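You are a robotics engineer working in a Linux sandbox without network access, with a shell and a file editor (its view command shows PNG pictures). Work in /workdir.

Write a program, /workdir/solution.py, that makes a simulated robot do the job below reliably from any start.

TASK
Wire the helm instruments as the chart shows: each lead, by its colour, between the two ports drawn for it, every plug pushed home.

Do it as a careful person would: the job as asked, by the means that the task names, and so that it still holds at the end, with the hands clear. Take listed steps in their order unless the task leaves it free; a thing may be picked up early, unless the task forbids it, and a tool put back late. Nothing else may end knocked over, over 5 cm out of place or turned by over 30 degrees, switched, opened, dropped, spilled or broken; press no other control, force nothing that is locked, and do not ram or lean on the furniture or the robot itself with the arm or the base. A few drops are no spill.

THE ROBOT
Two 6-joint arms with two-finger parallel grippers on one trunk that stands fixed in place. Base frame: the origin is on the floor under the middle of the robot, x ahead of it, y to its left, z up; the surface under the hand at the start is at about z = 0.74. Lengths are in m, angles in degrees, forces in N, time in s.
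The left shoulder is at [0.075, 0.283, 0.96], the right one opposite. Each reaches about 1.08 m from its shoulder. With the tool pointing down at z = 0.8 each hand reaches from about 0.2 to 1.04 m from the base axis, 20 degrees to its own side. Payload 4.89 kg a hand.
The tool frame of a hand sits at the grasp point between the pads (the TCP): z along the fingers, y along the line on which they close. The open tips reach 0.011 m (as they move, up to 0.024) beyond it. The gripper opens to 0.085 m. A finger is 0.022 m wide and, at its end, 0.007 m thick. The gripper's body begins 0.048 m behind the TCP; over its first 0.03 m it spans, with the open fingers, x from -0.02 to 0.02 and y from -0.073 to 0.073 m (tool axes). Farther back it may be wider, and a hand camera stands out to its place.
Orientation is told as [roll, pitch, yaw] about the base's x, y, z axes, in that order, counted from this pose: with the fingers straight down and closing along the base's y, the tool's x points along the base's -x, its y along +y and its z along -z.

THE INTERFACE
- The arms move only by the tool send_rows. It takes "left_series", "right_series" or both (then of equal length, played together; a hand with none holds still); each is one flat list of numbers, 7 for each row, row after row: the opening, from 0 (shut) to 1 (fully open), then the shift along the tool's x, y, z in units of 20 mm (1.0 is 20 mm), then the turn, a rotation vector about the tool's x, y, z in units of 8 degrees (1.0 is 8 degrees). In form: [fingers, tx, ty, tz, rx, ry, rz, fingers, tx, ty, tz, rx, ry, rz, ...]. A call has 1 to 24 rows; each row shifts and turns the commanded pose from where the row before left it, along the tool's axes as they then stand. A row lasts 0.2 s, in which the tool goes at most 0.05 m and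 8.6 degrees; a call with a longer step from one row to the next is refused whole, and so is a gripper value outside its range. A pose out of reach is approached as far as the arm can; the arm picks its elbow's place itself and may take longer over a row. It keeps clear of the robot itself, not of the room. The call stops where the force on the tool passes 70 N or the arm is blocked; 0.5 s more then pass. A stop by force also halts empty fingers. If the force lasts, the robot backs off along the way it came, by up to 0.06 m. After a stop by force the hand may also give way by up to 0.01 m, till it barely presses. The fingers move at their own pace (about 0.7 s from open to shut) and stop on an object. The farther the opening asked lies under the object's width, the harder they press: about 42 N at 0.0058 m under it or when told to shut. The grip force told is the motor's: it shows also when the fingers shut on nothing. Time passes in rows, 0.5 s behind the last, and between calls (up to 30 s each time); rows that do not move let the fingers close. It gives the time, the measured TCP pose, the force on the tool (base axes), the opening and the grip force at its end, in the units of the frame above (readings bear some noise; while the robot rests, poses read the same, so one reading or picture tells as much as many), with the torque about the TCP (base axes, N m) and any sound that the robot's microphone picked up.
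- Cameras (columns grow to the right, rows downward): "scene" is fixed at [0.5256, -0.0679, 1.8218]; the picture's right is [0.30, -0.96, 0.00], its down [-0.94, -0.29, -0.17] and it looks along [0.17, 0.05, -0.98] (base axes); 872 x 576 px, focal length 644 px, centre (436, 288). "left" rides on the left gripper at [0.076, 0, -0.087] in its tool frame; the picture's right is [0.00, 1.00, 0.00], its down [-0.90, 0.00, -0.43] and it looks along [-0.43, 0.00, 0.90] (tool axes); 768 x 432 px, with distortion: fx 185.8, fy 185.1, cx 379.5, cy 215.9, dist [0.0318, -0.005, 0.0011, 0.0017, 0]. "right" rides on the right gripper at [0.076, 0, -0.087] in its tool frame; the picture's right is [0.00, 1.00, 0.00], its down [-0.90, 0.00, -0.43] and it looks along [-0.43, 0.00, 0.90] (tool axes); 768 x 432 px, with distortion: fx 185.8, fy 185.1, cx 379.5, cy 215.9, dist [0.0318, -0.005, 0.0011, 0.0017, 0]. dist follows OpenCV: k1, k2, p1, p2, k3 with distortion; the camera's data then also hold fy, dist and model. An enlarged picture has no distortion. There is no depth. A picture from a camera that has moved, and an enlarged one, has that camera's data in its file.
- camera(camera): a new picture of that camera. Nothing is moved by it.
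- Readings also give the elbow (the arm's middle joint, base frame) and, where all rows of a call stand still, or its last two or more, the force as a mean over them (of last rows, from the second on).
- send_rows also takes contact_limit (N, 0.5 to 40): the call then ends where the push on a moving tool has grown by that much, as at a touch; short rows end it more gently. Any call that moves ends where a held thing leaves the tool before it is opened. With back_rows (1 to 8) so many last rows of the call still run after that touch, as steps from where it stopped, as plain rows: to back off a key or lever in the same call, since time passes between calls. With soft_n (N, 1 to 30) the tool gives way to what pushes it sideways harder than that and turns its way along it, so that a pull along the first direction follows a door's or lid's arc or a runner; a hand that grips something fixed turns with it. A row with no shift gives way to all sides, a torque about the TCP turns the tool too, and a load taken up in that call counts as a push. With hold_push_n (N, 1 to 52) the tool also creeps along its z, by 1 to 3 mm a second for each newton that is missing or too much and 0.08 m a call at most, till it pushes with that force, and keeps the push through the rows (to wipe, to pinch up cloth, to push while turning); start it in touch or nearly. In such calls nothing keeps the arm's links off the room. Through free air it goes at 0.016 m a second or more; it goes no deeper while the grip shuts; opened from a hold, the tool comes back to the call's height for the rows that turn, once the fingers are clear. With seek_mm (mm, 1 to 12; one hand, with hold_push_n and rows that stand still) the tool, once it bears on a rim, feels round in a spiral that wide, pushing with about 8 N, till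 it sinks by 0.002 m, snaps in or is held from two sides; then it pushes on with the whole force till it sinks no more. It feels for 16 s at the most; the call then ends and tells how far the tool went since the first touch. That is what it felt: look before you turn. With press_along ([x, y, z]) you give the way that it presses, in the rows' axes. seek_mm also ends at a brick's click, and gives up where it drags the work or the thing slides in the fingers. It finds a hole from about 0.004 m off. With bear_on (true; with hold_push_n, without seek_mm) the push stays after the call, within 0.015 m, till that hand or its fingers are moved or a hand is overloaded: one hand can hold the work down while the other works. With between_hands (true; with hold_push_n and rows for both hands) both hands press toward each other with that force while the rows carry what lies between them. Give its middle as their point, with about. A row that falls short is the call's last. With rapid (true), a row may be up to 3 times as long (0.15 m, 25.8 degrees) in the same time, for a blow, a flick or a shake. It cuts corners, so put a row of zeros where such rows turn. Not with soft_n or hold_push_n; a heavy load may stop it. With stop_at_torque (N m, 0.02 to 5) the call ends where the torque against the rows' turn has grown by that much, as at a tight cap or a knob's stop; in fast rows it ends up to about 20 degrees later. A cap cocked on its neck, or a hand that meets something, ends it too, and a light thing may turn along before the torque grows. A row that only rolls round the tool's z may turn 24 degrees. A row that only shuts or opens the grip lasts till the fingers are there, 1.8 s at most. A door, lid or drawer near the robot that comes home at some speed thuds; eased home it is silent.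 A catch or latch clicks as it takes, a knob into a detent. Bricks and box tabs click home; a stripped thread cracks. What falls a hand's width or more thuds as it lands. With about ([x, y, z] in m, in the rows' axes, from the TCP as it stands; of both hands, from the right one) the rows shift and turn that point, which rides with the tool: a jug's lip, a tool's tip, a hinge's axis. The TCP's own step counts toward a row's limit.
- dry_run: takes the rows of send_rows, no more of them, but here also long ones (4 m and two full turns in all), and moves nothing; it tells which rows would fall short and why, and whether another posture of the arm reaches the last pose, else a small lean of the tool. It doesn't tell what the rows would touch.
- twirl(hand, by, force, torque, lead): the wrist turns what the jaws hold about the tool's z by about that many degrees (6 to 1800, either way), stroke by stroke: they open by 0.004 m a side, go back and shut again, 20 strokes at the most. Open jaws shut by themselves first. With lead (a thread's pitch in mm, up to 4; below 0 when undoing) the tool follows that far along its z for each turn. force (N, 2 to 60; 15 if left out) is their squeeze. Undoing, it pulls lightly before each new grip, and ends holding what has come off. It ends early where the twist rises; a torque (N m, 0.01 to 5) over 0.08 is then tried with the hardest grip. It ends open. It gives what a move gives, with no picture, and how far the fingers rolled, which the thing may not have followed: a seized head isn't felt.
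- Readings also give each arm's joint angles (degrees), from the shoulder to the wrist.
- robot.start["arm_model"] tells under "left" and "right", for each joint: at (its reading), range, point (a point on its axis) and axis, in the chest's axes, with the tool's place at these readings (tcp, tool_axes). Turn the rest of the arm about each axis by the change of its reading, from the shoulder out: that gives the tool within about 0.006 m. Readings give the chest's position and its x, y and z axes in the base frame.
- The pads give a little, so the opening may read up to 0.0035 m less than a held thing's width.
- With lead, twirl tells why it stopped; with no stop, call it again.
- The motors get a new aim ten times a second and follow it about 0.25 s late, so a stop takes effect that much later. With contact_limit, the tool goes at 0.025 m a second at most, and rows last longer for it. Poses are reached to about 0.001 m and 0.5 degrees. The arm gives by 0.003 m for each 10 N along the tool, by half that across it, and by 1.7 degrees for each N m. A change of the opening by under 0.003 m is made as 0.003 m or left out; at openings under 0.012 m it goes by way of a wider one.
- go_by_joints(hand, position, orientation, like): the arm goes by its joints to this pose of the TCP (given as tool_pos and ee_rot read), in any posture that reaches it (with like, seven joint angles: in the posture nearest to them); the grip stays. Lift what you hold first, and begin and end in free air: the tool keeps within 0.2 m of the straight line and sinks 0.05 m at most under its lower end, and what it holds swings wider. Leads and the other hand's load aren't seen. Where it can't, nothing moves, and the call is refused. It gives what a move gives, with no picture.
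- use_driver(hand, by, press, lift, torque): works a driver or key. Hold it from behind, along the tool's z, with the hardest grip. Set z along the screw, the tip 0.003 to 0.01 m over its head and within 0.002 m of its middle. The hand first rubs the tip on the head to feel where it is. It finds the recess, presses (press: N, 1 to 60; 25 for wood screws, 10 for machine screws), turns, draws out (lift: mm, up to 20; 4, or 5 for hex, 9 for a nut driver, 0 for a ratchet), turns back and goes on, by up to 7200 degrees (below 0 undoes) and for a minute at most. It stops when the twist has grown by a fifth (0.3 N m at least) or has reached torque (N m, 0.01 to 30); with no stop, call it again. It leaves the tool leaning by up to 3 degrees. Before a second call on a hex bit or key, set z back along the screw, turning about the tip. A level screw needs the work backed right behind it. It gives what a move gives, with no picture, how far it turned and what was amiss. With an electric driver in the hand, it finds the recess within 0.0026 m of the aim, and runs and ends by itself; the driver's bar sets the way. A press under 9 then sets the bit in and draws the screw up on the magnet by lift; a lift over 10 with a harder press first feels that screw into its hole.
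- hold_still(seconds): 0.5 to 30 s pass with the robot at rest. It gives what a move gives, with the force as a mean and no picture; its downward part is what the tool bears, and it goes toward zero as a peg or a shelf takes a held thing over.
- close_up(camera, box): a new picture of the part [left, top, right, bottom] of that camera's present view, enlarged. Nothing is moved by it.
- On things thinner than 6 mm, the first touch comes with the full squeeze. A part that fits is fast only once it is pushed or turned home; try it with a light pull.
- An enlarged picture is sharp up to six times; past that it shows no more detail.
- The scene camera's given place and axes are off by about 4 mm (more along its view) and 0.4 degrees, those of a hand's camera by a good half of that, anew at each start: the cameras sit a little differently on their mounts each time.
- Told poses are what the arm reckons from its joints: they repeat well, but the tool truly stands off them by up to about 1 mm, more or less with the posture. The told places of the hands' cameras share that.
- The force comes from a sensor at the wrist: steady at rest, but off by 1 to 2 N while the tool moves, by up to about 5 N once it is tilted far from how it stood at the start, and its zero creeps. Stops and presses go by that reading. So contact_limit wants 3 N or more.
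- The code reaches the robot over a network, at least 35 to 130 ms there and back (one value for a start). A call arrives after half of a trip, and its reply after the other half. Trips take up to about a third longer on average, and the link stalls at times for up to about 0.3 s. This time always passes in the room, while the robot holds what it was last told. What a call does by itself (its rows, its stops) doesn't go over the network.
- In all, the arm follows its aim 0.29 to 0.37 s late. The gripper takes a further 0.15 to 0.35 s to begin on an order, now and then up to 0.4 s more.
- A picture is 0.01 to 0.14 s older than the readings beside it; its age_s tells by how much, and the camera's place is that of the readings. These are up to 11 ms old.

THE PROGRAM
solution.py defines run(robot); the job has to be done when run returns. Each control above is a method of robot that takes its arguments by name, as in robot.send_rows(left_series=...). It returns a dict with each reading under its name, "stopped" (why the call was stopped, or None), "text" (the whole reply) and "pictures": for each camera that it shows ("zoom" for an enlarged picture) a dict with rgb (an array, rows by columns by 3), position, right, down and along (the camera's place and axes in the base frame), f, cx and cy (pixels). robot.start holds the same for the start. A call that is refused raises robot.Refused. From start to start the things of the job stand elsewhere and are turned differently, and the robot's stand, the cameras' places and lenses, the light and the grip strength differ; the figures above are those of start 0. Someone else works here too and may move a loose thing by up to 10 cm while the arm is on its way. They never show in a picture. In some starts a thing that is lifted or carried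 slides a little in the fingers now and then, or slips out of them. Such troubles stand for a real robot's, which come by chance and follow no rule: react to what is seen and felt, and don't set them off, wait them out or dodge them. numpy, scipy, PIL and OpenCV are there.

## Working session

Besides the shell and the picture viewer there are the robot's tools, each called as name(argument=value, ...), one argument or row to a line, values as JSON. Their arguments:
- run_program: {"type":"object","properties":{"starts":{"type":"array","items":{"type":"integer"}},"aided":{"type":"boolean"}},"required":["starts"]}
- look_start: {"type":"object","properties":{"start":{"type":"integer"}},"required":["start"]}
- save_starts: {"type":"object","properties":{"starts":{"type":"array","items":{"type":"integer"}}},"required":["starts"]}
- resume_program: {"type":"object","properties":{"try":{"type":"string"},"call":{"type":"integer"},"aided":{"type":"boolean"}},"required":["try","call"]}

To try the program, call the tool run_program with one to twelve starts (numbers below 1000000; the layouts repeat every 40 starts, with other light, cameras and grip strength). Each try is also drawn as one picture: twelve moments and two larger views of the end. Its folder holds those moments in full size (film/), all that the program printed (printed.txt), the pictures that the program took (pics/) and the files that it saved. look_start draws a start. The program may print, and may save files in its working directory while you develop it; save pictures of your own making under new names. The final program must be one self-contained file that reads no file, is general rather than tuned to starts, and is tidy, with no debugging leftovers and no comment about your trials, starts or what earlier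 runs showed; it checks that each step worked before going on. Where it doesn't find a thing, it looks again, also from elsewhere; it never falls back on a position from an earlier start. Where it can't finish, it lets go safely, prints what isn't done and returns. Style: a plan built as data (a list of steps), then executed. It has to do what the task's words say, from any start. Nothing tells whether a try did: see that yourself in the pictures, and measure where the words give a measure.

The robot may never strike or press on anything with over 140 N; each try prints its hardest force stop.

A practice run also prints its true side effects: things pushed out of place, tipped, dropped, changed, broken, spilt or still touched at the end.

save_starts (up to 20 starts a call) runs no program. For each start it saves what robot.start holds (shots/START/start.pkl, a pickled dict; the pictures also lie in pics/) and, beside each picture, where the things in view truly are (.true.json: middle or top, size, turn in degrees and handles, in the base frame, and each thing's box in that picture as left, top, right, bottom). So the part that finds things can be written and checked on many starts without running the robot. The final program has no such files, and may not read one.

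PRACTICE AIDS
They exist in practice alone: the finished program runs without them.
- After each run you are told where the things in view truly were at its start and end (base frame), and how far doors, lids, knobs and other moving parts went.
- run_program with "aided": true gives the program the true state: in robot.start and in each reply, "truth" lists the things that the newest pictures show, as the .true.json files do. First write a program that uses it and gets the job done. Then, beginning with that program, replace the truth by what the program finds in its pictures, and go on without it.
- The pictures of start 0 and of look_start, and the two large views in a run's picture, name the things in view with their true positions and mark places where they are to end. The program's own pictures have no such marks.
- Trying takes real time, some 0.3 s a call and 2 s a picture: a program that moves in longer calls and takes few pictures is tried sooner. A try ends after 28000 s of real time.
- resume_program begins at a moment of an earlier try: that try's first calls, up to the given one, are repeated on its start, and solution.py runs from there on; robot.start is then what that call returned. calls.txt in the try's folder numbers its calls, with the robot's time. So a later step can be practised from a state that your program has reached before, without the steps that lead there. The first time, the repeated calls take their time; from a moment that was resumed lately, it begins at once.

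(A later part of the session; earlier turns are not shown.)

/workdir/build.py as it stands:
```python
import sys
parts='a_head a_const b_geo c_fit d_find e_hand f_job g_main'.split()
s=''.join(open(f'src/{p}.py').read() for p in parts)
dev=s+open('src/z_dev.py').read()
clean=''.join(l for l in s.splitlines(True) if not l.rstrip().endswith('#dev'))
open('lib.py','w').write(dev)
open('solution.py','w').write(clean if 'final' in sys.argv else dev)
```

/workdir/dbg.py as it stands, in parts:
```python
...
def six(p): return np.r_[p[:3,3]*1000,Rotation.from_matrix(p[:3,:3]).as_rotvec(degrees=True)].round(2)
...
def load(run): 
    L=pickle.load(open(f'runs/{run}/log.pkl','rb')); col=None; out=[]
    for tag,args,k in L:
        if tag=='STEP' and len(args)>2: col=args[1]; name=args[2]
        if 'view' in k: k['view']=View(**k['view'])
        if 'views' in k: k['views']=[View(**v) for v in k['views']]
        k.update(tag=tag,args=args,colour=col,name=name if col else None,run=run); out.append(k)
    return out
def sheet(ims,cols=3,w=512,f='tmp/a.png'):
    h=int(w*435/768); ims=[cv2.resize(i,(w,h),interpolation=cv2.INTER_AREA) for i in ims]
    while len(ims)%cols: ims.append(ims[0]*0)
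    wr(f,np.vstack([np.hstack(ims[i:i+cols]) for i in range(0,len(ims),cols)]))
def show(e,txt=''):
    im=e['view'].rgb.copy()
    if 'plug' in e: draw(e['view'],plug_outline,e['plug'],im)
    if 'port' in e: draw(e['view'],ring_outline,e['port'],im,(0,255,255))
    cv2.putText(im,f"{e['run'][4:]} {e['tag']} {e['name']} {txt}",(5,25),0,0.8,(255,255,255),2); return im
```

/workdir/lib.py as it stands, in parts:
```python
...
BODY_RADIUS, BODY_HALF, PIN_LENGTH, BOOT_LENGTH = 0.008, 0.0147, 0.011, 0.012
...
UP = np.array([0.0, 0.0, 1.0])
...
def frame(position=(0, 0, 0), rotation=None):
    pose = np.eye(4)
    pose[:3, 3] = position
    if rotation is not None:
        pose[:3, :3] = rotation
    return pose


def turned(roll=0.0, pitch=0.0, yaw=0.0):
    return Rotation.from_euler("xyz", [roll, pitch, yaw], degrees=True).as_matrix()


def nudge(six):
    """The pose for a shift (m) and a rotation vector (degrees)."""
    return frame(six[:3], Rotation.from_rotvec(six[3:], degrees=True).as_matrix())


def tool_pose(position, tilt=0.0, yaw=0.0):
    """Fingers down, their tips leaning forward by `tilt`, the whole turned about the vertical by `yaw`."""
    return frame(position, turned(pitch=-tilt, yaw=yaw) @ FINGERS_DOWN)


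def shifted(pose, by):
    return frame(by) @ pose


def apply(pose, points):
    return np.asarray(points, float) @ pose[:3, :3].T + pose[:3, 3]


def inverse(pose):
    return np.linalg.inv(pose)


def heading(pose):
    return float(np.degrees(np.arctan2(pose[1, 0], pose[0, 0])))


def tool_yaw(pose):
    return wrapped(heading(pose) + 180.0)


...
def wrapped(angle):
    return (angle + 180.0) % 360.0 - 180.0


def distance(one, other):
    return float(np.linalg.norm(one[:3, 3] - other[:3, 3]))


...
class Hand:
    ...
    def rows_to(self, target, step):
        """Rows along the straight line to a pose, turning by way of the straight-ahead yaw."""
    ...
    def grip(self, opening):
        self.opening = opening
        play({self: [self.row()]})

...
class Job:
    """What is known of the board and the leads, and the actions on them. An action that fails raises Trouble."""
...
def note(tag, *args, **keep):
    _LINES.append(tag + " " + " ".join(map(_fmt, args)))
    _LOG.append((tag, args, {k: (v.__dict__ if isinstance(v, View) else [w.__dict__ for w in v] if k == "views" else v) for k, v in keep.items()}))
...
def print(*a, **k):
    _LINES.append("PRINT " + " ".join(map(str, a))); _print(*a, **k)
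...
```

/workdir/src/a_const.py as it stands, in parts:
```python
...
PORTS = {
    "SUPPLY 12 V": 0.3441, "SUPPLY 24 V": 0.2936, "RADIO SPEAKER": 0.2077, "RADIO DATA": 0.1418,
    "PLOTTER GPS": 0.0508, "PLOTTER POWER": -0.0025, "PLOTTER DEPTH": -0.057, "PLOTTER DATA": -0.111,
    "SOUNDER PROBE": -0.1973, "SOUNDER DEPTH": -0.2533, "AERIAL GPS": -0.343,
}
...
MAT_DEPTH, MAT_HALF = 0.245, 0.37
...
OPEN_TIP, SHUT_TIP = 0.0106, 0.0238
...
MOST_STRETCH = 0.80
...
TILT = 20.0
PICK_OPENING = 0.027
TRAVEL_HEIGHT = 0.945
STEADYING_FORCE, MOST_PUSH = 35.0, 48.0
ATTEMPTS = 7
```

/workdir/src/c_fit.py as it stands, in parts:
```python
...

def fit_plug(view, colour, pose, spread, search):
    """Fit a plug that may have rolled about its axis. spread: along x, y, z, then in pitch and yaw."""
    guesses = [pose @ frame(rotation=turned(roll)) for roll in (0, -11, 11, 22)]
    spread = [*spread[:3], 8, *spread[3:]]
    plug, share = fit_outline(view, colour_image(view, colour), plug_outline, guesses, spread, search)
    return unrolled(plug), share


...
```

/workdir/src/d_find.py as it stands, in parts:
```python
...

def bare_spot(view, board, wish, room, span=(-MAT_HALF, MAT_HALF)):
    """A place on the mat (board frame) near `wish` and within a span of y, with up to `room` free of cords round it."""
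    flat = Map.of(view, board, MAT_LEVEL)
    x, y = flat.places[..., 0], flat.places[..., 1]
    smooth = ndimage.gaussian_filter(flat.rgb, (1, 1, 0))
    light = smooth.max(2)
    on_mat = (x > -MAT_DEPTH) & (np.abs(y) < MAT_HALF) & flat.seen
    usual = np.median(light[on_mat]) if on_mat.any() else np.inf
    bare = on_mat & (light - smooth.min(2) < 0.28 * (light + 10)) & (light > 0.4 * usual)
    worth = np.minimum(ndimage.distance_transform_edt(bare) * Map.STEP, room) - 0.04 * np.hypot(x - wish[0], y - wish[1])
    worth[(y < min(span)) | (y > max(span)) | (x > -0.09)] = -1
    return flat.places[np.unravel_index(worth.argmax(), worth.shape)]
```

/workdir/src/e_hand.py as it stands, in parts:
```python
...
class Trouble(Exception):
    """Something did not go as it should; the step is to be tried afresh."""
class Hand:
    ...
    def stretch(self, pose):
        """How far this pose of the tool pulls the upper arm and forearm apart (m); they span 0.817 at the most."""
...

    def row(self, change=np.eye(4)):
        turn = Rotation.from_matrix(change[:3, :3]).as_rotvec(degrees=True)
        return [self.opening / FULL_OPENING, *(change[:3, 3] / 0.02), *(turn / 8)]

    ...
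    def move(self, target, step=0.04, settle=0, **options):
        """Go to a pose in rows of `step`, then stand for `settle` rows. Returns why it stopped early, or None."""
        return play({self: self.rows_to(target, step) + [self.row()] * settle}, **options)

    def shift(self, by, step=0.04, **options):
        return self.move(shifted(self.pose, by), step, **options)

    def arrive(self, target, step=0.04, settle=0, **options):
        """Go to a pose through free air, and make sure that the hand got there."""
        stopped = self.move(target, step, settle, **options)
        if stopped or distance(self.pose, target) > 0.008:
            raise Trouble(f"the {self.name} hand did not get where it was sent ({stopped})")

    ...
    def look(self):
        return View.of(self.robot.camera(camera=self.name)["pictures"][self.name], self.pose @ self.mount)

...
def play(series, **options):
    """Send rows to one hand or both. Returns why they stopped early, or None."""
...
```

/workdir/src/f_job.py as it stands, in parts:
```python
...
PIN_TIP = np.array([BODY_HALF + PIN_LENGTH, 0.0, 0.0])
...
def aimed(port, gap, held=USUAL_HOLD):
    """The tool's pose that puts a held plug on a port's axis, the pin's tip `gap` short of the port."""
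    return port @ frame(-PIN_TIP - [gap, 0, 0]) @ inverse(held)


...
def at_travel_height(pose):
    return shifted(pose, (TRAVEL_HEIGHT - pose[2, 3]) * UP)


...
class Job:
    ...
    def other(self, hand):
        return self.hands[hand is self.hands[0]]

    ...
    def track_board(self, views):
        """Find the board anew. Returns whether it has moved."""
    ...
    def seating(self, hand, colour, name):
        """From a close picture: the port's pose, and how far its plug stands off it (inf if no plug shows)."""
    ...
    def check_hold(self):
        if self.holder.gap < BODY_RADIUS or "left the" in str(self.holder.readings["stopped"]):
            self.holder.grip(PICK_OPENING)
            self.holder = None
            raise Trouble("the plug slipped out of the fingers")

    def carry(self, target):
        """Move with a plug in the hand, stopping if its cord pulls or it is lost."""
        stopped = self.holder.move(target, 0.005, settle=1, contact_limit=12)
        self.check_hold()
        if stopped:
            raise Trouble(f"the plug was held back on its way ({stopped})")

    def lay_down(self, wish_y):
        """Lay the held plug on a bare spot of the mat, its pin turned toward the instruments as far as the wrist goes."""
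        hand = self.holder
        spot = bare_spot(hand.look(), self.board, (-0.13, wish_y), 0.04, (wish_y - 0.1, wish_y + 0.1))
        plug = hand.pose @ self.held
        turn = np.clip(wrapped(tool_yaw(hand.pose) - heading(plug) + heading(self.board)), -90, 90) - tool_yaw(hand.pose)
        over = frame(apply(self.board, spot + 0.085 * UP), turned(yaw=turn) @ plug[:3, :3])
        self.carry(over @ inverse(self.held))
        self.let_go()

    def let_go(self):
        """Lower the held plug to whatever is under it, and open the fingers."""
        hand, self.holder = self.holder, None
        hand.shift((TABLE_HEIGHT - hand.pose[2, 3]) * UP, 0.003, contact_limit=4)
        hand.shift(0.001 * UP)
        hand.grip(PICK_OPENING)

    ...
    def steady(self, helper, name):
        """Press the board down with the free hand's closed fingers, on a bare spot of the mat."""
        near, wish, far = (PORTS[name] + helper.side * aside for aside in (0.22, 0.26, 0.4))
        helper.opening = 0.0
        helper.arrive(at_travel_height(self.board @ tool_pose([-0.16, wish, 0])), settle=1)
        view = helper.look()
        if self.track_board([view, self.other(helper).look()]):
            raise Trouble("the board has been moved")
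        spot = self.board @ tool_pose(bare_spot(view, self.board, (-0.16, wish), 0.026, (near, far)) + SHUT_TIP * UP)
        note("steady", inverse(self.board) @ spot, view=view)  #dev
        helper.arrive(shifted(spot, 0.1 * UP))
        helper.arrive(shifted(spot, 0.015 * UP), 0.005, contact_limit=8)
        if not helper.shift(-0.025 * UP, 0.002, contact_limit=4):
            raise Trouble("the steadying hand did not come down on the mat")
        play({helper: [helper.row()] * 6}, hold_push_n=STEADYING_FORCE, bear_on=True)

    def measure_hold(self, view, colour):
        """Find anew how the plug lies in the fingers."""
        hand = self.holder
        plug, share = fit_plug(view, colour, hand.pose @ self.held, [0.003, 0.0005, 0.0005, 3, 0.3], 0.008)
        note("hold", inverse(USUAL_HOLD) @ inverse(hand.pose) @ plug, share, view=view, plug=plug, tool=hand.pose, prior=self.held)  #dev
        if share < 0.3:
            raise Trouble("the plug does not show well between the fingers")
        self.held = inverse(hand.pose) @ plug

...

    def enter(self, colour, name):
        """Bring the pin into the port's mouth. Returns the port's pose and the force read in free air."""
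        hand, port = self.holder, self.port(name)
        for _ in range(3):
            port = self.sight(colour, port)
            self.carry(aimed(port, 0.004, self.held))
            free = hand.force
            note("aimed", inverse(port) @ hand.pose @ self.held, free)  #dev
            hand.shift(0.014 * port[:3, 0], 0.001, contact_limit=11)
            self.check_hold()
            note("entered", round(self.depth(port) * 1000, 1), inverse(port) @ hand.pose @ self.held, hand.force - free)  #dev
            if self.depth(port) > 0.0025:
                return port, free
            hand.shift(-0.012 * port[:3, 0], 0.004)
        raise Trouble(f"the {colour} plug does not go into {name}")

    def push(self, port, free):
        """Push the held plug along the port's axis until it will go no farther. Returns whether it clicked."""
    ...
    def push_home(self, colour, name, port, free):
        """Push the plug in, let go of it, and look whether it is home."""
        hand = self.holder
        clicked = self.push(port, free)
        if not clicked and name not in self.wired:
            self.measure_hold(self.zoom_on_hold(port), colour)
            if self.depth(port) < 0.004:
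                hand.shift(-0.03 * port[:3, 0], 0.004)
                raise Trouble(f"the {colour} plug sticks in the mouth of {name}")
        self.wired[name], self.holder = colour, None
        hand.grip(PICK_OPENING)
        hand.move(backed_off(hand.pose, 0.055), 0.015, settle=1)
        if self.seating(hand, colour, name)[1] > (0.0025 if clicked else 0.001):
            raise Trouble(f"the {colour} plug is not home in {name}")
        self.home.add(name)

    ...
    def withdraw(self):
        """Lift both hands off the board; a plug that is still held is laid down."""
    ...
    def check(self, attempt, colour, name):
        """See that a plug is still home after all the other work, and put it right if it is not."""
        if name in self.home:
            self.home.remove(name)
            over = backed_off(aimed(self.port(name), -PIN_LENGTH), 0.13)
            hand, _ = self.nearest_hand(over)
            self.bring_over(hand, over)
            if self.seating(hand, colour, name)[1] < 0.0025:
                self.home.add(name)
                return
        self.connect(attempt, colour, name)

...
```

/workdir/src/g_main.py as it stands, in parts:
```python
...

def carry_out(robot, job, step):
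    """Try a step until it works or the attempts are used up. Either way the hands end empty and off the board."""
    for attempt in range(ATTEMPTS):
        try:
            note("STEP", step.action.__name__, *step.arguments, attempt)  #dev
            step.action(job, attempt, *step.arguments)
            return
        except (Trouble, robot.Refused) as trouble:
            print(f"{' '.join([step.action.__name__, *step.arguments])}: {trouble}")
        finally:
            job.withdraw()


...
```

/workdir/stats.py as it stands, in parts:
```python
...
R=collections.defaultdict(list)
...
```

View /workdir/tmp/a.png

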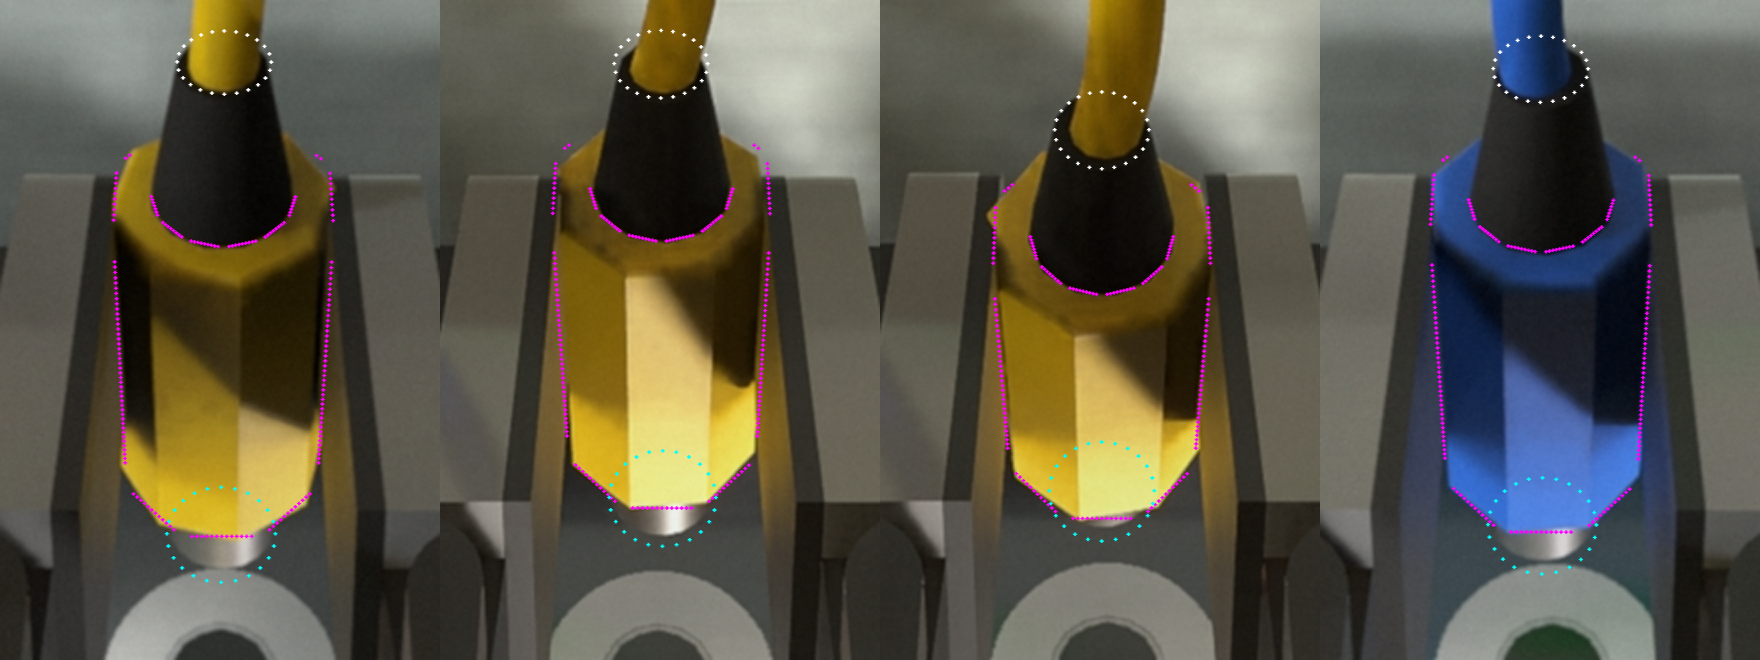

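```bash
cd /workdir && python3 stats.py 009 | grep "ent depth\|hover off\|end \|touch" ; python3 - <<'E'
def sub(f,a,b):
    s=open(f).read(); assert s.count(a)==1,(f,a,s.count(a)); open(f,'w').write(s.replace(a,b))
# --- bare spot within reach
sub('src/d_find.py','''def bare_spot(view, board, wish, room, span=(-MAT_HALF, MAT_HALF)):
    """A place on the mat (board frame) near `wish` and within a span of y, with up to `room` free of cords round it."""
''','''def bare_spots(view, board, wish, room):
    """Places on the mat (board frame), first those that are near `wish` and have up to `room` free of cords."""
''')
sub('src/d_find.py','''    worth[(y < min(span)) | (y > max(span)) | (x > -0.09)] = -1
    return flat.places[np.unravel_index(worth.argmax(), worth.shape)]
''','''    choice = (x > 0.02 - MAT_DEPTH) & (x < -0.09) & (np.abs(y) < MAT_HALF - 0.02)
    choice[1::2] = choice[:, 1::2] = False
    return flat.places[choice][np.argsort(-worth[choice])]
''')
sub('src/f_job.py','''        spot = bare_spot(hand.look(), self.board, (-0.13, wish_y), 0.04, (wish_y - 0.1, wish_y + 0.1))
        plug = hand.pose @ self.held
        turn = np.clip(wrapped(tool_yaw(hand.pose) - heading(plug) + heading(self.board)), -90, 90) - tool_yaw(hand.pose)
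        over = frame(apply(self.board, spot + 0.085 * UP), turned(yaw=turn) @ plug[:3, :3])
        self.carry(over @ inverse(self.held))
        self.let_go()
''','''        plug, yaw = hand.pose @ self.held, tool_yaw(hand.pose)
        turn = turned(yaw=np.clip(wrapped(yaw - heading(plug) + heading(self.board)), -90, 90) - yaw)
        spots = bare_spots(hand.look(), self.board, (-0.13, wish_y), 0.04)
        self.carry(hand.first_in_reach(frame(apply(self.board, spot + 0.085 * UP), turn @ plug[:3, :3]) @ inverse(self.held)
                                       for spot in spots if abs(spot[1] - wish_y) < 0.1))
        self.let_go()
''')
sub('src/f_job.py','''        near, wish, far = (PORTS[name] + helper.side * aside for aside in (0.22, 0.26, 0.4))
        helper.opening = 0.0
        helper.arrive(at_travel_height(self.board @ tool_pose([-0.16, wish, 0])), settle=1)
        view = helper.look()
        if self.track_board([view, self.other(helper).look()]):
            raise Trouble("the board has been moved")
        spot = self.board @ tool_pose(bare_spot(view, self.board, (-0.16, wish), 0.026, (near, far)) + SHUT_TIP * UP)
        note("steady", inverse(self.board) @ spot, view=view)  #dev
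        helper.arrive(shifted(spot, 0.1 * UP))
        helper.arrive(shifted(spot, 0.015 * UP), 0.005, contact_limit=8)
        if not helper.shift(-0.025 * UP, 0.002, contact_limit=4):
            raise Trouble("the steadying hand did not come down on the mat")
        play({helper: [helper.row()] * 6}, hold_push_n=STEADYING_FORCE, bear_on=True)
''','''        wish = np.array([-0.16, PORTS[name] + helper.side * 0.26, 0.0])
        helper.opening = 0.0
        lookouts = (self.board @ tool_pose(wish + [-way, helper.side * way, 0]) for way in np.arange(0, 0.3, 0.01))
        helper.arrive(helper.first_in_reach(map(at_travel_height, lookouts)), settle=1)
        view = helper.look()
        if self.track_board([view, self.other(helper).look()]):
            raise Trouble("the board has been moved")
        overs = (self.board @ tool_pose(spot + (SHUT_TIP + 0.1) * UP) for spot in bare_spots(view, self.board, wish, 0.026)
                 if 0.22 < helper.side * (spot[1] - PORTS[name]) < 0.45)
        over = helper.first_in_reach(pose for pose in overs if all(distance(pose, bad) > 0.03 for bad in self.rejected))
        note("steady", inverse(self.board) @ over, helper.stretch(over), view=view)  #dev
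        self.rejected.append(over)
        helper.arrive(over)
        helper.arrive(shifted(over, -0.085 * UP), 0.005, contact_limit=8)
        if not helper.shift(-0.025 * UP, 0.002, contact_limit=4):
            raise Trouble("the steadying hand did not come down on the mat")
        play({helper: [helper.row()] * 6}, hold_push_n=STEADYING_FORCE, bear_on=True)
        self.rejected.pop()
''')
sub('src/e_hand.py','''    def row(self, change''','''    def first_in_reach(self, poses):
        for pose in poses:
            if self.stretch(pose) < MOST_STRETCH:
                return pose
        raise Trouble(f"there is no fitting place within the {self.name} hand's reach")

    def row(self, change''')
# --- feeling for the hole
sub('src/f_job.py','''    def enter(self, colour, name):''','''    def feel_for_hole(self, port):
        """Feel round the port's rim with the pin; if it sinks in, set it straight. Returns the port's pose as felt."""
        hand = self.holder
        play({hand: [hand.row()] * 3}, hold_push_n=10, seek_mm=4, press_along=(port[:3, 0] @ hand.pose[:3, :3]).tolist())
        self.check_hold()
        depth = self.depth(port)
        note("felt", round(depth * 1000, 1), inverse(port) @ hand.pose @ self.held, hand.force)  #dev
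        if depth > ENTRY_DEPTH:
            port = frame(apply(hand.pose @ self.held, PIN_TIP - [depth, 0, 0]), port[:3, :3])
            hand.move(aimed(port, -depth, self.held), 0.001, settle=1)
        return port

    def enter(self, colour, name):''')
sub('src/f_job.py','''            if self.depth(port) > 0.0025:
                return port, free
''','''            if self.depth(port) < ENTRY_DEPTH:
                port = self.feel_for_hole(port)
            if self.depth(port) > ENTRY_DEPTH:
                return port, free
''')
sub('src/f_job.py','''            if self.depth(port) < 0.004:''','''            if self.depth(port) < ENTRY_DEPTH:''')
sub('src/a_const.py','''PICK_OPENING = 0.027
''','''PICK_OPENING = 0.027
ENTRY_DEPTH = 0.004
''')
sub('src/f_job.py','''[0.003, 0.0005, 0.0005, 3, 0.3], 0.008)''','''[0.003, 0.0005, 0.0005, 5, 0.3], 0.008)''')
sub('src/f_job.py','''        hand = self.holder
        clicked = self.push(port, free)
        if not clicked and name not in self.wired:
''','''        hand, again = self.holder, name in self.wired
        clicked = self.push(port, free)
        if not clicked and not again:
''')
sub('src/f_job.py','''        if self.seating(hand, colour, name)[1] > (0.0025 if clicked else 0.001):''','''        if self.seating(hand, colour, name)[1] > (HOME_GAP if again else HOME_GAP / 2):''')
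sub('src/f_job.py','''            if self.seating(hand, colour, name)[1] < 0.0025:''','''            if self.seating(hand, colour, name)[1] < HOME_GAP:''')
sub('src/a_const.py','''ENTRY_DEPTH = 0.004
''','''ENTRY_DEPTH, HOME_GAP = 0.004, 0.0014
''')
sub('src/g_main.py','''def carry_out(robot, job, step):
    """Try a step until it works or the attempts are used up. Either way the hands end empty and off the board."""
    for attempt in range(ATTEMPTS):
        try:
            note("STEP", step.action.__name__, *step.arguments, attempt)  #dev
            step.action(job, attempt, *step.arguments)
            return
        except (Trouble, robot.Refused) as trouble:
            print(f"{' '.join([step.action.__name__, *step.arguments])}: {trouble}")
        finally:
            job.withdraw()
''','''def works(robot, action):
    try:
        action()
    except (Trouble, robot.Refused) as trouble:
        print(f"Trouble: {trouble}.")
        return False
    return True


def carry_out(robot, job, step):
    """Try a step until it works or the attempts are used up. Either way the hands end empty and off the board."""
    for attempt in range(ATTEMPTS):
        note("STEP", step.action.__name__, *step.arguments, attempt)  #dev
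        done = works(robot, partial(step.action, job, attempt, *step.arguments))
        works(robot, job.withdraw)
        if done:
            return
''')
E
python3 build.py; cat > tmp/v.py <<'E'
import sys; sys.path.insert(0,'.')
from dbg import *
import glob
from multiprocessing import Pool
def f(d):
    out=[]; L=load(d[5:]); rng=np.random.default_rng(1)
    for i,e in enumerate(L):
        if e['tag']=='hold' and i%2==0:
            v=e['view']; col=e['colour']; sp=[0.003,0.0005,0.0005,5,0.3]
            ref,s0=fit_plug(v,col,e['tool']@e['prior'],sp,0.008)
            for k in range(3):
                dx,dp=rng.uniform(-6,6),rng.uniform(-12,12)
                p,sh=fit_plug(v,col,ref@nudge(np.array([dx/1000,0,0,0,dp,0])),sp,0.008)
                tip=apply(inverse(ref)@p,PIN_TIP)-PIN_TIP
                out.append((dx,dp,*tip*1000,six(inverse(ref)@p)[4],sh,s0))
    return out
with Pool(4) as p: R=np.array(sum(p.map(f,glob.glob('runs/009*')),[]))
sys.stdout.write(str(len(R))+'\n'+str(np.percentile(R,[0,5,50,95,100],axis=0).round(2))+'\n'+str(R[np.abs(R[:,4])>0.6].round(2))+'\n')
E
time python3 tmp/v.py
```

```text
end depth                n  95 min   10.90 p5   11.47 med   12.10 p95   12.86 max   23.00
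end force                n  95 min   15.00 p5   15.60 med   20.70 p95   25.43 max   28.30
ent depth                n 100 min   -1.50 p5    2.69 med    6.50 p95    7.60 max    7.80
hover off                n 110 min    0.57 p5    0.93 med    3.13 p95    9.66 max   13.31
touch                    n 110 min   -2.40 p5   -1.60 med   -0.80 p95   -0.10 max    0.30
138
[[ -4.39 -11.34  -4.73  -2.37  -5.1  -24.23   0.34   0.6 ]
 [ -4.39 -11.34  -2.17  -0.25  -1.51  -7.94   0.53   0.64]
 [ -0.18  -1.12   0.11   0.03  -0.05  -0.03   0.76   0.77]
 [  3.93  11.54   0.75   0.18   3.15   3.17   0.85   0.85]
 [  5.54  11.54   5.01   3.02  11.99  10.79   0.87   0.86]]
[[  0.14  10.81  -4.73  -0.1   -4.45   9.93   0.56   0.76]
 [ -4.27  10.77  -3.73  -0.14  -5.1    9.82   0.58   0.76]
 [  0.6  -11.34   5.01   3.02  11.99 -24.23   0.49   0.65]
 [  0.6  -11.34  -2.16  -0.13   3.26  -8.64   0.57   0.81]
 [  0.6  -11.34  -1.9   -0.06   3.49  -9.11   0.53   0.79]
 [  0.6  -11.34  -2.41   0.04   4.11 -10.94   0.52   0.76]
 [  0.6  -11.34   1.65   0.11   3.13  -5.99   0.62   0.77]
 [  0.6  -11.34   2.41   0.01   3.99  -7.93   0.56   0.77]
 [ -0.18  11.54   2.54   0.34  -4.27  10.79   0.51   0.74]
 [ -4.07  11.28  -0.65   1.39  -2.45   3.72   0.42   0.64]
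 [  0.19  -9.22   2.5    0.07   4.52  -8.72   0.57   0.77]
 [  0.6  -11.34  -4.11  -1.2    6.54 -16.69   0.34   0.65]
 [ -4.27  10.77  -0.03  -0.08  -2.36   3.07   0.56   0.77]
 [  0.14  10.81  -3.58  -0.09  -4.09   8.45   0.56   0.79]
 [ -4.27  10.77  -2.88  -0.09  -4.7    8.58   0.61   0.79]
 [  0.6  -11.34  -1.99  -0.25   3.1   -7.97   0.55   0.75]
 [ -2.04   6.92   0.42  -1.49  -0.64   0.4    0.61   0.64]
 [  0.6  -11.34   1.25   0.03   2.25  -4.27   0.62   0.78]
 [ -0.18  11.54  -2.24  -2.37  -1.36   3.97   0.45   0.81]]
real	0m48.129s
user	1m28.667s
sys	0m5.394s
```

```bash
cd /workdir && grep -h "^entered" runs/009*/trace.txt runs/008*/trace.txt runs/007*/trace.txt | awk '{print $2}' | sort -n | head -30 | tr '\n' ' '; python3 - <<'E'
def sub(f,a,b):
    s=open(f).read(); assert s.count(a)==1,(f,a,s.count(a)); open(f,'w').write(s.replace(a,b))
sub('src/c_fit.py','''def fit_plug(view, colour, pose, spread, search):
    """Fit a plug that may have rolled about its axis. spread: along x, y, z, then in pitch and yaw."""
    guesses = [pose @ frame(rotation=turned(roll)) for roll in (0, -11, 11, 22)]
''','''def fit_plug(view, colour, pose, spread, search, pitches=(0,)):
    """Fit a plug that may have rolled about its axis. spread: along x, y, z, then in pitch and yaw."""
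    guesses = [pose @ frame(rotation=turned(roll, pitch)) for pitch in pitches for roll in (0, -11, 11, 22)]
''')
sub('src/f_job.py','''        plug, share = fit_plug(view, colour, hand.pose @ self.held, [0.003, 0.0005, 0.0005, 5, 0.3], 0.008)
''','''        spread = [0.003, 0.0005, 0.0005, 5, 0.3]
        plug, share = fit_plug(view, colour, hand.pose @ self.held, spread, 0.008, pitches=(0, -8, 8))
''')
E
python3 build.py; sed -i 's/sp,0.008)/sp,0.008,(0,-8,8))/g' tmp/v.py; time python3 tmp/v.py
```

```text
-1.5 -1.5 -1.3 2.1 2.5 2.7 2.8 2.9 2.9 2.9 3.1 3.1 3.2 3.2 3.3 3.3 3.5 3.5 3.5 3.6 3.8 3.9 3.9 4.1 4.4 4.4 4.6 4.6 4.9 5.0 138
[[ -4.39 -11.34  -0.8   -0.83  -0.68  -0.3    0.6    0.6 ]
 [ -4.39 -11.34  -0.4   -0.13  -0.28  -0.23   0.62   0.64]
 [ -0.18  -1.12   0.08   0.02  -0.03  -0.04   0.78   0.77]
 [  3.93  11.54   0.55   0.15   0.19   0.16   0.85   0.85]
 [  5.54  11.54   0.71   0.3    0.36   0.54   0.87   0.87]]
[[-4.39 -2.33  0.7  -0.83 -0.68  0.2   0.62  0.64]]grep: runs/007*/trace.txt: No such file or directory

real	2m23.982s
user	4m28.134s
sys	0m14.810s
```

```bash
cd /workdir && python3 - <<'E'
def sub(f,a,b):
    s=open(f).read(); assert s.count(a)==1,(f,a,s.count(a)); open(f,'w').write(s.replace(a,b))
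sub('src/a_const.py','ENTRY_DEPTH, HOME_GAP = 0.004, 0.0014','ENTRY_DEPTH, HOME_GAP = 0.0015, 0.0014')
sub('src/f_job.py','''            if self.depth(port) < ENTRY_DEPTH:
                hand.shift(-0.03''','''            if self.depth(port) < PIN_LENGTH / 2:
                hand.shift(-0.03''')
E
cat > src/y_faults.py <<'E'


# fault injection, for trying the recovery paths
_FAULT = {"n": 0, "done": set()}
_connect, _carry, _push, _sight, _choose, _steady = Job.connect, Job.carry, Job.push, Job.sight, Job.choose_grasp, Job.steady
def _kind(job):
    return FAULTS[(_FAULT["n"] + _FAULT["seed"]) % len(FAULTS)]
def _once(job, kind):
    if _kind(job) == kind and _FAULT["n"] not in _FAULT["done"]:
        _FAULT["done"].add(_FAULT["n"]); print("FAULT", kind); return True
def connect(self, attempt, colour, name):
    _FAULT.setdefault("seed", int(abs(self.hands[0].lens.focal[0]) * 1000) % 97)
    _FAULT.setdefault("rng", np.random.default_rng(_FAULT["seed"]))
    _FAULT["n"] = list(PORTS).index(name); _FAULT["carries"] = 0
    print("connect", colour, name, attempt)
    _connect(self, attempt, colour, name)
def carry(self, target):
    _FAULT["carries"] += 1
    if _FAULT["carries"] == 2 and _once(self, "drop"):
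        h = self.holder; u = _FAULT["rng"].uniform(0.2, 1.0)
        rows = h.rows_to(target, 0.005); play({h: rows[:max(1, int(u * len(rows)))]}, contact_limit=12)
        h.grip(0.022); h.grip(0.0)
    if _FAULT["carries"] == 3 and _once(self, "late drop"):
        _carry(self, target); h = self.holder; h.grip(0.022); h.grip(0.0)
    _carry(self, target)
def push(self, port, free):
    if _once(self, "short"):
        while self.depth(port) < 0.007: self.holder.shift(0.002 * port[:3, 0], 0.001)
        self.holder.shift(-0.002 * port[:3, 0], 0.001)
        return False
    return _push(self, port, free)
def sight(self, colour, port):
    port = _sight(self, colour, port)
    if _once(self, "miss"):
        a = _FAULT["rng"].uniform(0, 6.28); d = [0, 0.0028 * np.cos(a), 0.0028 * np.sin(a)]; print(np.round(d, 4))
        port = port @ frame(d)
    return port
def choose_grasp(self, plug, name):
    if _once(self, "crowded"): self.crowded = True
    return _choose(self, plug, name)
Job.connect, Job.carry, Job.push, Job.sight, Job.choose_grasp = connect, carry, push, sight, choose_grasp
E
cat > build.py <<'E'
import sys
parts='a_head a_const b_geo c_fit d_find e_hand f_job g_main'.split()
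s=''.join(open(f'src/{p}.py').read() for p in parts)
dev=s+open('src/z_dev.py').read()
clean=''.join(l for l in s.splitlines(True) if not l.rstrip().endswith('#dev'))
open('lib.py','w').write(dev)
out=clean if 'final' in sys.argv else dev
if 'faults' in sys.argv:
    out+=f'\nFAULTS={sys.argv[2].split(",")}\n'+open('src/y_faults.py').read()
open('solution.py','w').write(out)
E
python3 build.py faults "drop,miss,short,crowded,late drop"; python3 -c "import solution"; tail -3 solution.py
```

```text
    if _once(self, "crowded"): self.crowded = True
    return _choose(self, plug, name)
Job.connect, Job.carry, Job.push, Job.sight, Job.choose_grasp = connect, carry, push, sight, choose_grasp
```

run_program(
  starts=[5,2,24,7],
)

```text
start 5: the program ran to its end; ended at 1013 s after 495 calls; force stops 0; side effects: none; picture: runs/011_start5/film.png
truly, at the start (base frame, m): red instrument lead middle [0.672, -0.134, 0.755]; red instrument plug middle [0.668, 0.15, 0.76], turned 2.0 degrees; red instrument plug middle [0.677, -0.419, 0.76], turned 2.0 degrees; yellow instrument lead middle [0.715, -0.043, 0.755]; yellow instrument plug middle [0.712, 0.241, 0.76], turned 2.0 degrees; yellow instrument plug middle [0.72, -0.328, 0.76], turned 2.0 degrees; blue instrument lead middle [0.761, -0.113, 0.755]; blue instrument plug middle [0.758, 0.171, 0.76], turned 2.0 degrees; blue instrument plug middle [0.766, -0.397, 0.76], turned 2.0 degrees; green instrument lead middle [0.806, -0.022, 0.755]; green instrument plug middle [0.802, 0.262, 0.76], turned 2.0 degrees; green instrument plug middle [0.81, -0.307, 0.76], turned 2.0 degrees
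truly, at the end (base frame, m): red instrument lead middle [0.768, 0.077, 0.773]; red instrument plug middle [0.878, 0.273, 0.797], turned -94.0 degrees; red instrument plug middle [0.883, -0.075, 0.797], turned -90.0 degrees; yellow instrument lead middle [0.778, -0.212, 0.771]; yellow instrument plug middle [0.882, -0.021, 0.797], turned -88.0 degrees; yellow instrument plug middle [0.888, -0.413, 0.797], turned -91.0 degrees; blue instrument lead middle [0.775, -0.166, 0.771]; blue instrument plug middle [0.884, -0.128, 0.797], turned -82.0 degrees; blue instrument plug middle [0.886, -0.324, 0.797], turned -91.0 degrees; green instrument lead middle [0.773, -0.033, 0.767]; green instrument plug middle [0.881, 0.071, 0.797], turned -89.0 degrees; green instrument plug middle [0.884, -0.183, 0.797], turned 94.0 degrees
truly, parts that move: watermaker seacock turns from 0 (shut) to 90 (open) degrees: -0 at the start, -0 to -0 on the way, -0 at the end; watermaker pressure knob turns from 0 (shut) to 180 (open) degrees: 0 at the start, 0 to 0 on the way, 0 at the end
connect green PLOTTER DATA 0
FAULT short
Trouble: the green plug is not home in PLOTTER DATA.
connect green PLOTTER DATA 1
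connect green RADIO DATA 0
FAULT crowded
Trouble: the green plug had to be laid down for a better hold.
connect green RADIO DATA 1
connect blue PLOTTER DEPTH 0
FAULT miss
[ 0.     -0.0025 -0.0012]
connect blue SOUNDER DEPTH 0
FAULT late drop
Trouble: the plug slipped out of the fingers.
connect blue SOUNDER DEPTH 1
connect yellow PLOTTER GPS 0
FAULT late drop
Trouble: the plug slipped out of the fingers.
connect yellow PLOTTER GPS 1
connect yellow AERIAL GPS 0
FAULT drop
Trouble: the plug slipped out of the fingers.
connect yellow AERIAL GPS 1
connect red PLOTTER POWER 0
FAULT drop
Trouble: the plug slipped out of the fingers.
connect red PLOTTER POWER 1
connect red SUPPLY 12 V 0
FAULT drop
Trouble: the plug slipped out of the fingers.
connect red SUPPLY 12 V 1
All leads are wired.

start 2: the program ran to its end; ended at 1170 s after 526 calls; force stops 0; side effects: none; picture: runs/011_start2/film.png
truly, at the start (base frame, m): red instrument lead middle [0.662, -0.162, 0.755]; red instrument plug middle [0.659, 0.123, 0.76], turned 2.0 degrees; red instrument plug middle [0.665, -0.446, 0.76], turned 2.0 degrees; yellow instrument lead middle [0.706, -0.071, 0.755]; yellow instrument plug middle [0.704, 0.213, 0.76], turned 2.0 degrees; yellow instrument plug middle [0.709, -0.356, 0.76], turned 2.0 degrees; blue instrument lead middle [0.751, -0.141, 0.755]; blue instrument plug middle [0.749, 0.143, 0.76], turned 2.0 degrees; blue instrument plug middle [0.754, -0.426, 0.76], turned 2.0 degrees; green instrument lead middle [0.796, -0.051, 0.755]; green instrument plug middle [0.794, 0.234, 0.76], turned 2.0 degrees; green instrument plug middle [0.799, -0.335, 0.76], turned 1.0 degrees
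truly, at the end (base frame, m): red instrument lead middle [0.756, 0.081, 0.78]; red instrument plug middle [0.871, 0.244, 0.797], turned 89.0 degrees; red instrument plug middle [0.873, -0.104, 0.797], turned 90.0 degrees; yellow instrument lead middle [0.773, -0.23, 0.77]; yellow instrument plug middle [0.873, -0.05, 0.797], turned -86.0 degrees; yellow instrument plug middle [0.875, -0.442, 0.797], turned -94.0 degrees; blue instrument lead middle [0.78, -0.189, 0.771]; blue instrument plug middle [0.874, -0.158, 0.797], turned -103.0 degrees; blue instrument plug middle [0.875, -0.353, 0.797], turned 101.0 degrees; green instrument lead middle [0.752, -0.124, 0.77]; green instrument plug middle [0.872, 0.041, 0.796], turned -66.0 degrees; green instrument plug middle [0.874, -0.212, 0.797], turned 103.0 degrees
truly, parts that move: watermaker seacock turns from 0 (shut) to 90 (open) degrees: -0 at the start, -0 to -0 on the way, -0 at the end
connect green PLOTTER DATA 0
FAULT short
Trouble: the green plug is not home in PLOTTER DATA.
connect green PLOTTER DATA 1
connect green RADIO DATA 0
FAULT crowded
Trouble: the green plug had to be laid down for a better hold.
connect green RADIO DATA 1
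connect blue PLOTTER DEPTH 0
FAULT miss
[ 0.     -0.0025 -0.0012]
connect blue SOUNDER DEPTH 0
FAULT late drop
Trouble: the plug slipped out of the fingers.
connect blue SOUNDER DEPTH 1
connect yellow PLOTTER GPS 0
FAULT late drop
Trouble: the plug slipped out of the fingers.
connect yellow PLOTTER GPS 1
connect yellow AERIAL GPS 0
FAULT drop
Trouble: the plug slipped out of the fingers.
connect yellow AERIAL GPS 1
connect red PLOTTER POWER 0
FAULT drop
Trouble: the plug slipped out of the fingers.
connect red PLOTTER POWER 1
Trouble: the plug has slid in the fingers.
connect red PLOTTER POWER 2
connect red SUPPLY 12 V 0
FAULT drop
Trouble: the plug slipped out of the fingers.
connect red SUPPLY 12 V 1
Trouble: the plug lies where no hand can take it.
connect red SUPPLY 12 V 2
All leads are wired.

start 24: the program ran to its end; ended at 1100 s after 524 calls; force stops 0; side effects: none; picture: runs/011_start24/film.png
truly, at the start (base frame, m): red instrument lead middle [0.662, 0.028, 0.755]; red instrument plug middle [0.659, 0.312, 0.76], turned 2.0 degrees; red instrument plug middle [0.665, -0.257, 0.76], turned 2.0 degrees; yellow instrument lead middle [0.706, 0.119, 0.755]; yellow instrument plug middle [0.704, 0.403, 0.76], turned 2.0 degrees; yellow instrument plug middle [0.709, -0.166, 0.76], turned 2.0 degrees; blue instrument lead middle [0.751, 0.048, 0.755]; blue instrument plug middle [0.749, 0.333, 0.76], turned 2.0 degrees; blue instrument plug middle [0.755, -0.236, 0.76], turned 2.0 degrees; green instrument lead middle [0.796, 0.139, 0.755]; green instrument plug middle [0.794, 0.424, 0.76], turned 2.0 degrees; green instrument plug middle [0.799, -0.145, 0.76], turned 2.0 degrees
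truly, at the end (base frame, m): red instrument lead middle [0.751, 0.265, 0.776]; red instrument plug middle [0.87, 0.434, 0.797], turned -88.0 degrees; red instrument plug middle [0.873, 0.087, 0.797], turned -88.0 degrees; yellow instrument lead middle [0.774, -0.033, 0.778]; yellow instrument plug middle [0.873, 0.141, 0.796], turned -84.0 degrees; yellow instrument plug middle [0.876, -0.252, 0.797], turned -93.0 degrees; blue instrument lead middle [0.766, -0.01, 0.777]; blue instrument plug middle [0.874, 0.033, 0.797], turned -106.0 degrees; blue instrument plug middle [0.876, -0.163, 0.797], turned -89.0 degrees; green instrument lead middle [0.75, 0.065, 0.772]; green instrument plug middle [0.872, 0.231, 0.797], turned -51.0 degrees; green instrument plug middle [0.874, -0.022, 0.797], turned 101.0 degrees
truly, parts that move: watermaker seacock turns from 0 (shut) to 90 (open) degrees: -0 at the start, -0 to -0 on the way, -0 at the end
connect green PLOTTER DATA 0
FAULT short
Trouble: the green plug is not home in PLOTTER DATA.
connect green PLOTTER DATA 1
connect green RADIO DATA 0
FAULT crowded
Trouble: the green plug had to be laid down for a better hold.
connect green RADIO DATA 1
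connect blue PLOTTER DEPTH 0
FAULT miss
[ 0.     -0.0025 -0.0012]
connect blue SOUNDER DEPTH 0
FAULT late drop
Trouble: the plug slipped out of the fingers.
connect blue SOUNDER DEPTH 1
connect yellow PLOTTER GPS 0
FAULT late drop
Trouble: the plug slipped out of the fingers.
connect yellow PLOTTER GPS 1
connect yellow AERIAL GPS 0
FAULT drop
Trouble: the plug slipped out of the fingers.
connect yellow AERIAL GPS 1
connect red PLOTTER POWER 0
FAULT drop
Trouble: the plug slipped out of the fingers.
connect red PLOTTER POWER 1
Trouble: the plug has slid in the fingers.
connect red PLOTTER POWER 2
connect red SUPPLY 12 V 0
FAULT drop
Trouble: the plug slipped out of the fingers.
connect red SUPPLY 12 V 1
All leads are wired.

start 7: the program ran to its end; ended at 1221 s after 604 calls; force stops 0; side effects: none; picture: runs/011_start7/film.png
truly, at the start (base frame, m): red instrument lead middle [0.508, 0.025, 0.755]; red instrument plug middle [0.509, 0.309, 0.76], turned 1.0 degrees; red instrument plug middle [0.508, -0.26, 0.76], turned 1.0 degrees; yellow instrument lead middle [0.553, 0.115, 0.755]; yellow instrument plug middle [0.555, 0.399, 0.76], turned 1.0 degrees; yellow instrument plug middle [0.553, -0.17, 0.76], turned 1.0 degrees; blue instrument lead middle [0.598, 0.044, 0.755]; blue instrument plug middle [0.599, 0.329, 0.76], turned 1.0 degrees; blue instrument plug middle [0.598, -0.24, 0.76], turned 1.0 degrees; green instrument lead middle [0.644, 0.134, 0.755]; green instrument plug middle [0.645, 0.418, 0.76], turned 1.0 degrees; green instrument plug middle [0.643, -0.151, 0.76], turned 1.0 degrees; helm instrument board middle [0.649, 0.084, 0.803], turned -90.0 degrees
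truly, at the end (base frame, m): red instrument lead middle [0.631, 0.209, 0.775]; red instrument plug middle [0.722, 0.428, 0.797], turned -86.0 degrees; red instrument plug middle [0.72, 0.08, 0.797], turned -87.0 degrees; yellow instrument lead middle [0.618, -0.069, 0.772]; yellow instrument plug middle [0.721, 0.134, 0.797], turned -88.0 degrees; yellow instrument plug middle [0.719, -0.258, 0.797], turned -90.0 degrees; blue instrument lead middle [0.616, -0.008, 0.772]; blue instrument plug middle [0.72, 0.027, 0.796], turned 88.0 degrees; blue instrument plug middle [0.719, -0.169, 0.797], turned -91.0 degrees; green instrument lead middle [0.605, 0.094, 0.771]; green instrument plug middle [0.721, 0.226, 0.797], turned -76.0 degrees; green instrument plug middle [0.72, -0.027, 0.797], turned 100.0 degrees
truly, parts that move: watermaker seacock turns from 0 (shut) to 90 (open) degrees: -0 at the start, -0 to -0 on the way, -0 at the end
connect green PLOTTER DATA 0
FAULT short
Trouble: the green plug is not home in PLOTTER DATA.
connect green PLOTTER DATA 1
connect green RADIO DATA 0
FAULT crowded
Trouble: the green plug had to be laid down for a better hold.
connect green RADIO DATA 1
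connect blue PLOTTER DEPTH 0
FAULT miss
[ 0.     -0.0025 -0.0012]
Trouble: the blue plug sticks in the mouth of PLOTTER DEPTH.
connect blue PLOTTER DEPTH 1
connect blue SOUNDER DEPTH 0
FAULT late drop
Trouble: the plug slipped out of the fingers.
connect blue SOUNDER DEPTH 1
connect yellow PLOTTER GPS 0
FAULT late drop
Trouble: the plug slipped out of the fingers.
connect yellow PLOTTER GPS 1
Trouble: the yellow plug is not where it seemed to be.
connect yellow PLOTTER GPS 2
connect yellow AERIAL GPS 0
Trouble: the plug lies where no hand can take it.
connect yellow AERIAL GPS 1
Trouble: the plug lies where no hand can take it.
connect yellow AERIAL GPS 2
Trouble: the yellow plug is not where it seemed to be.
connect yellow AERIAL GPS 3
Trouble: no loose yellow plug is to be seen.
connect yellow AERIAL GPS 4
Trouble: the plug lies where no hand can take it.
connect yellow AERIAL GPS 5
Trouble: the plug lies where no hand can take it.
connect yellow AERIAL GPS 6
Trouble: the yellow plug is not where it seemed to be.
connect red PLOTTER POWER 0
FAULT drop
Trouble: the plug slipped out of the fingers.
connect red PLOTTER POWER 1
connect red SUPPLY 12 V 0
FAULT drop
Trouble: the plug slipped out of the fingers.
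connect red SUPPLY 12 V 1
connect yellow AERIAL GPS 0
Trouble: the plug lies where no hand can take it.
connect yellow AERIAL GPS 1
Trouble: the plug lies where no hand can take it.
connect yellow AERIAL GPS 2
Trouble: no loose yellow plug is to be seen.
connect yellow AERIAL GPS 3
Trouble: no loose yellow plug is to be seen.
connect yellow AERIAL GPS 4
Trouble: the plug lies where no hand can take it.
connect yellow AERIAL GPS 5
FAULT drop
Trouble: the plug slipped out of the fingers.
connect yellow AERIAL GPS 6
All leads are wired.
```

```bash
cd /workdir && awk '/STEP connect yellow AERIAL GPS 0/,/STEP connect red PLOTTER POWER 0/' runs/011_start7/trace.txt | grep -v "^    t" | cut -c1-220 | head -90; cat > tmp/v.py <<'E'
import sys; sys.path.insert(0,'.')
from dbg import *
L=load('011_start7')
es=[e for e in L if e['name']=='AERIAL GPS' and e['tag'] in('board',)]
ims=[v.rgb for v in es[0]['views']]+[v.rgb for v in es[3]['views']]
es=[e for e in L if e['name']=='AERIAL GPS' and e['tag'] in('hover',)]
ims+=[show(e) for e in es[:2]]
sheet(ims,2,768)
E
python3 tmp/v.py
```

```text
STEP connect yellow AERIAL GPS 0
PRINT connect yellow AERIAL GPS 0
board [736.2, 83.5, 798.8, 0.0, 0.0, -0.3] [0.939, 0.969, 0.98, 0.641, 0.572, 0.071, 0.558, 0.637, 0.953, 0.484, 0.0]
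plugs yellow [(0.5, [719.0, -309.0], -132), (0.54, [726.0, 180.0], -144)]
PRINT Trouble: the plug lies where no hand can take it.
STEP connect yellow AERIAL GPS 1
PRINT connect yellow AERIAL GPS 1
board [735.9, 83.6, 796.0, 0.0, 0.0, 0.4] [0.948, 0.945, 0.952, 0.661, 0.591, 0.838, 0.333, 0.569, 0.929, 0.461, 0.894]
plugs yellow [(0.48, [632.0, 88.0], -102), (0.56, [718.0, 91.0], -168), (0.52, [723.0, -305.0], 150), (0.3, [643.0, 103.0], 30), (0.51, [725.0, 202.0], -144)]
PRINT Trouble: the plug lies where no hand can take it.
STEP connect yellow AERIAL GPS 2
PRINT connect yellow AERIAL GPS 2
board [737.1, 82.2, 798.0, 0.0, 0.0, -0.1] [0.931, 0.968, 0.968, 0.606, 0.671, 0.473, 0.603, 0.638, 0.973, 0.497, 0.104]
plugs yellow [(0.5, [510.0, -311.0], 90)]
hover 0 [24.5, -3.1, 7.0, -0.0, -1.4, -0.1] [513.1, -286.9, 768.0, 1.1, -1.1, 89.8] 0.236
PRINT Trouble: the yellow plug is not where it seemed to be.
STEP connect yellow AERIAL GPS 3
PRINT connect yellow AERIAL GPS 3
board [738.7, 83.0, 797.2, 0.0, 0.0, -0.1] [0.921, 0.939, 0.974, 0.111, 0.503, 0.96, 0.46, 0.447, 0.977, 0.503, 0.919]
plugs yellow []
PRINT Trouble: no loose yellow plug is to be seen.
STEP connect yellow AERIAL GPS 4
PRINT connect yellow AERIAL GPS 4
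board [738.0, 82.8, 797.1, 0.0, 0.0, -0.0] [0.923, 0.962, 0.981, 0.642, 0.454, 0.272, 0.576, 0.637, 0.96, 0.475, 0.0]
plugs yellow [(0.49, [724.0, -313.0], -132)]
PRINT Trouble: the plug lies where no hand can take it.
STEP connect yellow AERIAL GPS 5
PRINT connect yellow AERIAL GPS 5
board [736.2, 83.7, 796.2, 0.0, 0.0, 0.3] [0.949, 0.963, 0.959, 0.662, 0.6, 0.892, 0.432, 0.557, 0.936, 0.485, 0.902]
plugs yellow [(0.52, [633.0, 87.0], -102), (0.57, [718.0, 92.0], -168), (0.51, [723.0, -306.0], 156), (0.51, [725.0, 204.0], -144), (0.48, [466.0, -156.0], 0)]
PRINT Trouble: the plug lies where no hand can take it.
STEP connect yellow AERIAL GPS 6
PRINT connect yellow AERIAL GPS 6
board [735.0, 82.2, 799.0, 0.0, 0.0, -0.3] [0.942, 0.97, 0.97, 0.601, 0.651, 0.49, 0.61, 0.622, 0.971, 0.505, 0.0]
plugs yellow [(0.19, [512.0, -311.0], 96)]
hover 0 [28.9, 14.3, 5.8, 0.0, 0.1, -4.1] [495.2, -283.3, 767.8, -0.1, 0.1, 91.6] 0.229
PRINT Trouble: the yellow plug is not where it seemed to be.
STEP connect red PLOTTER POWER 0
```

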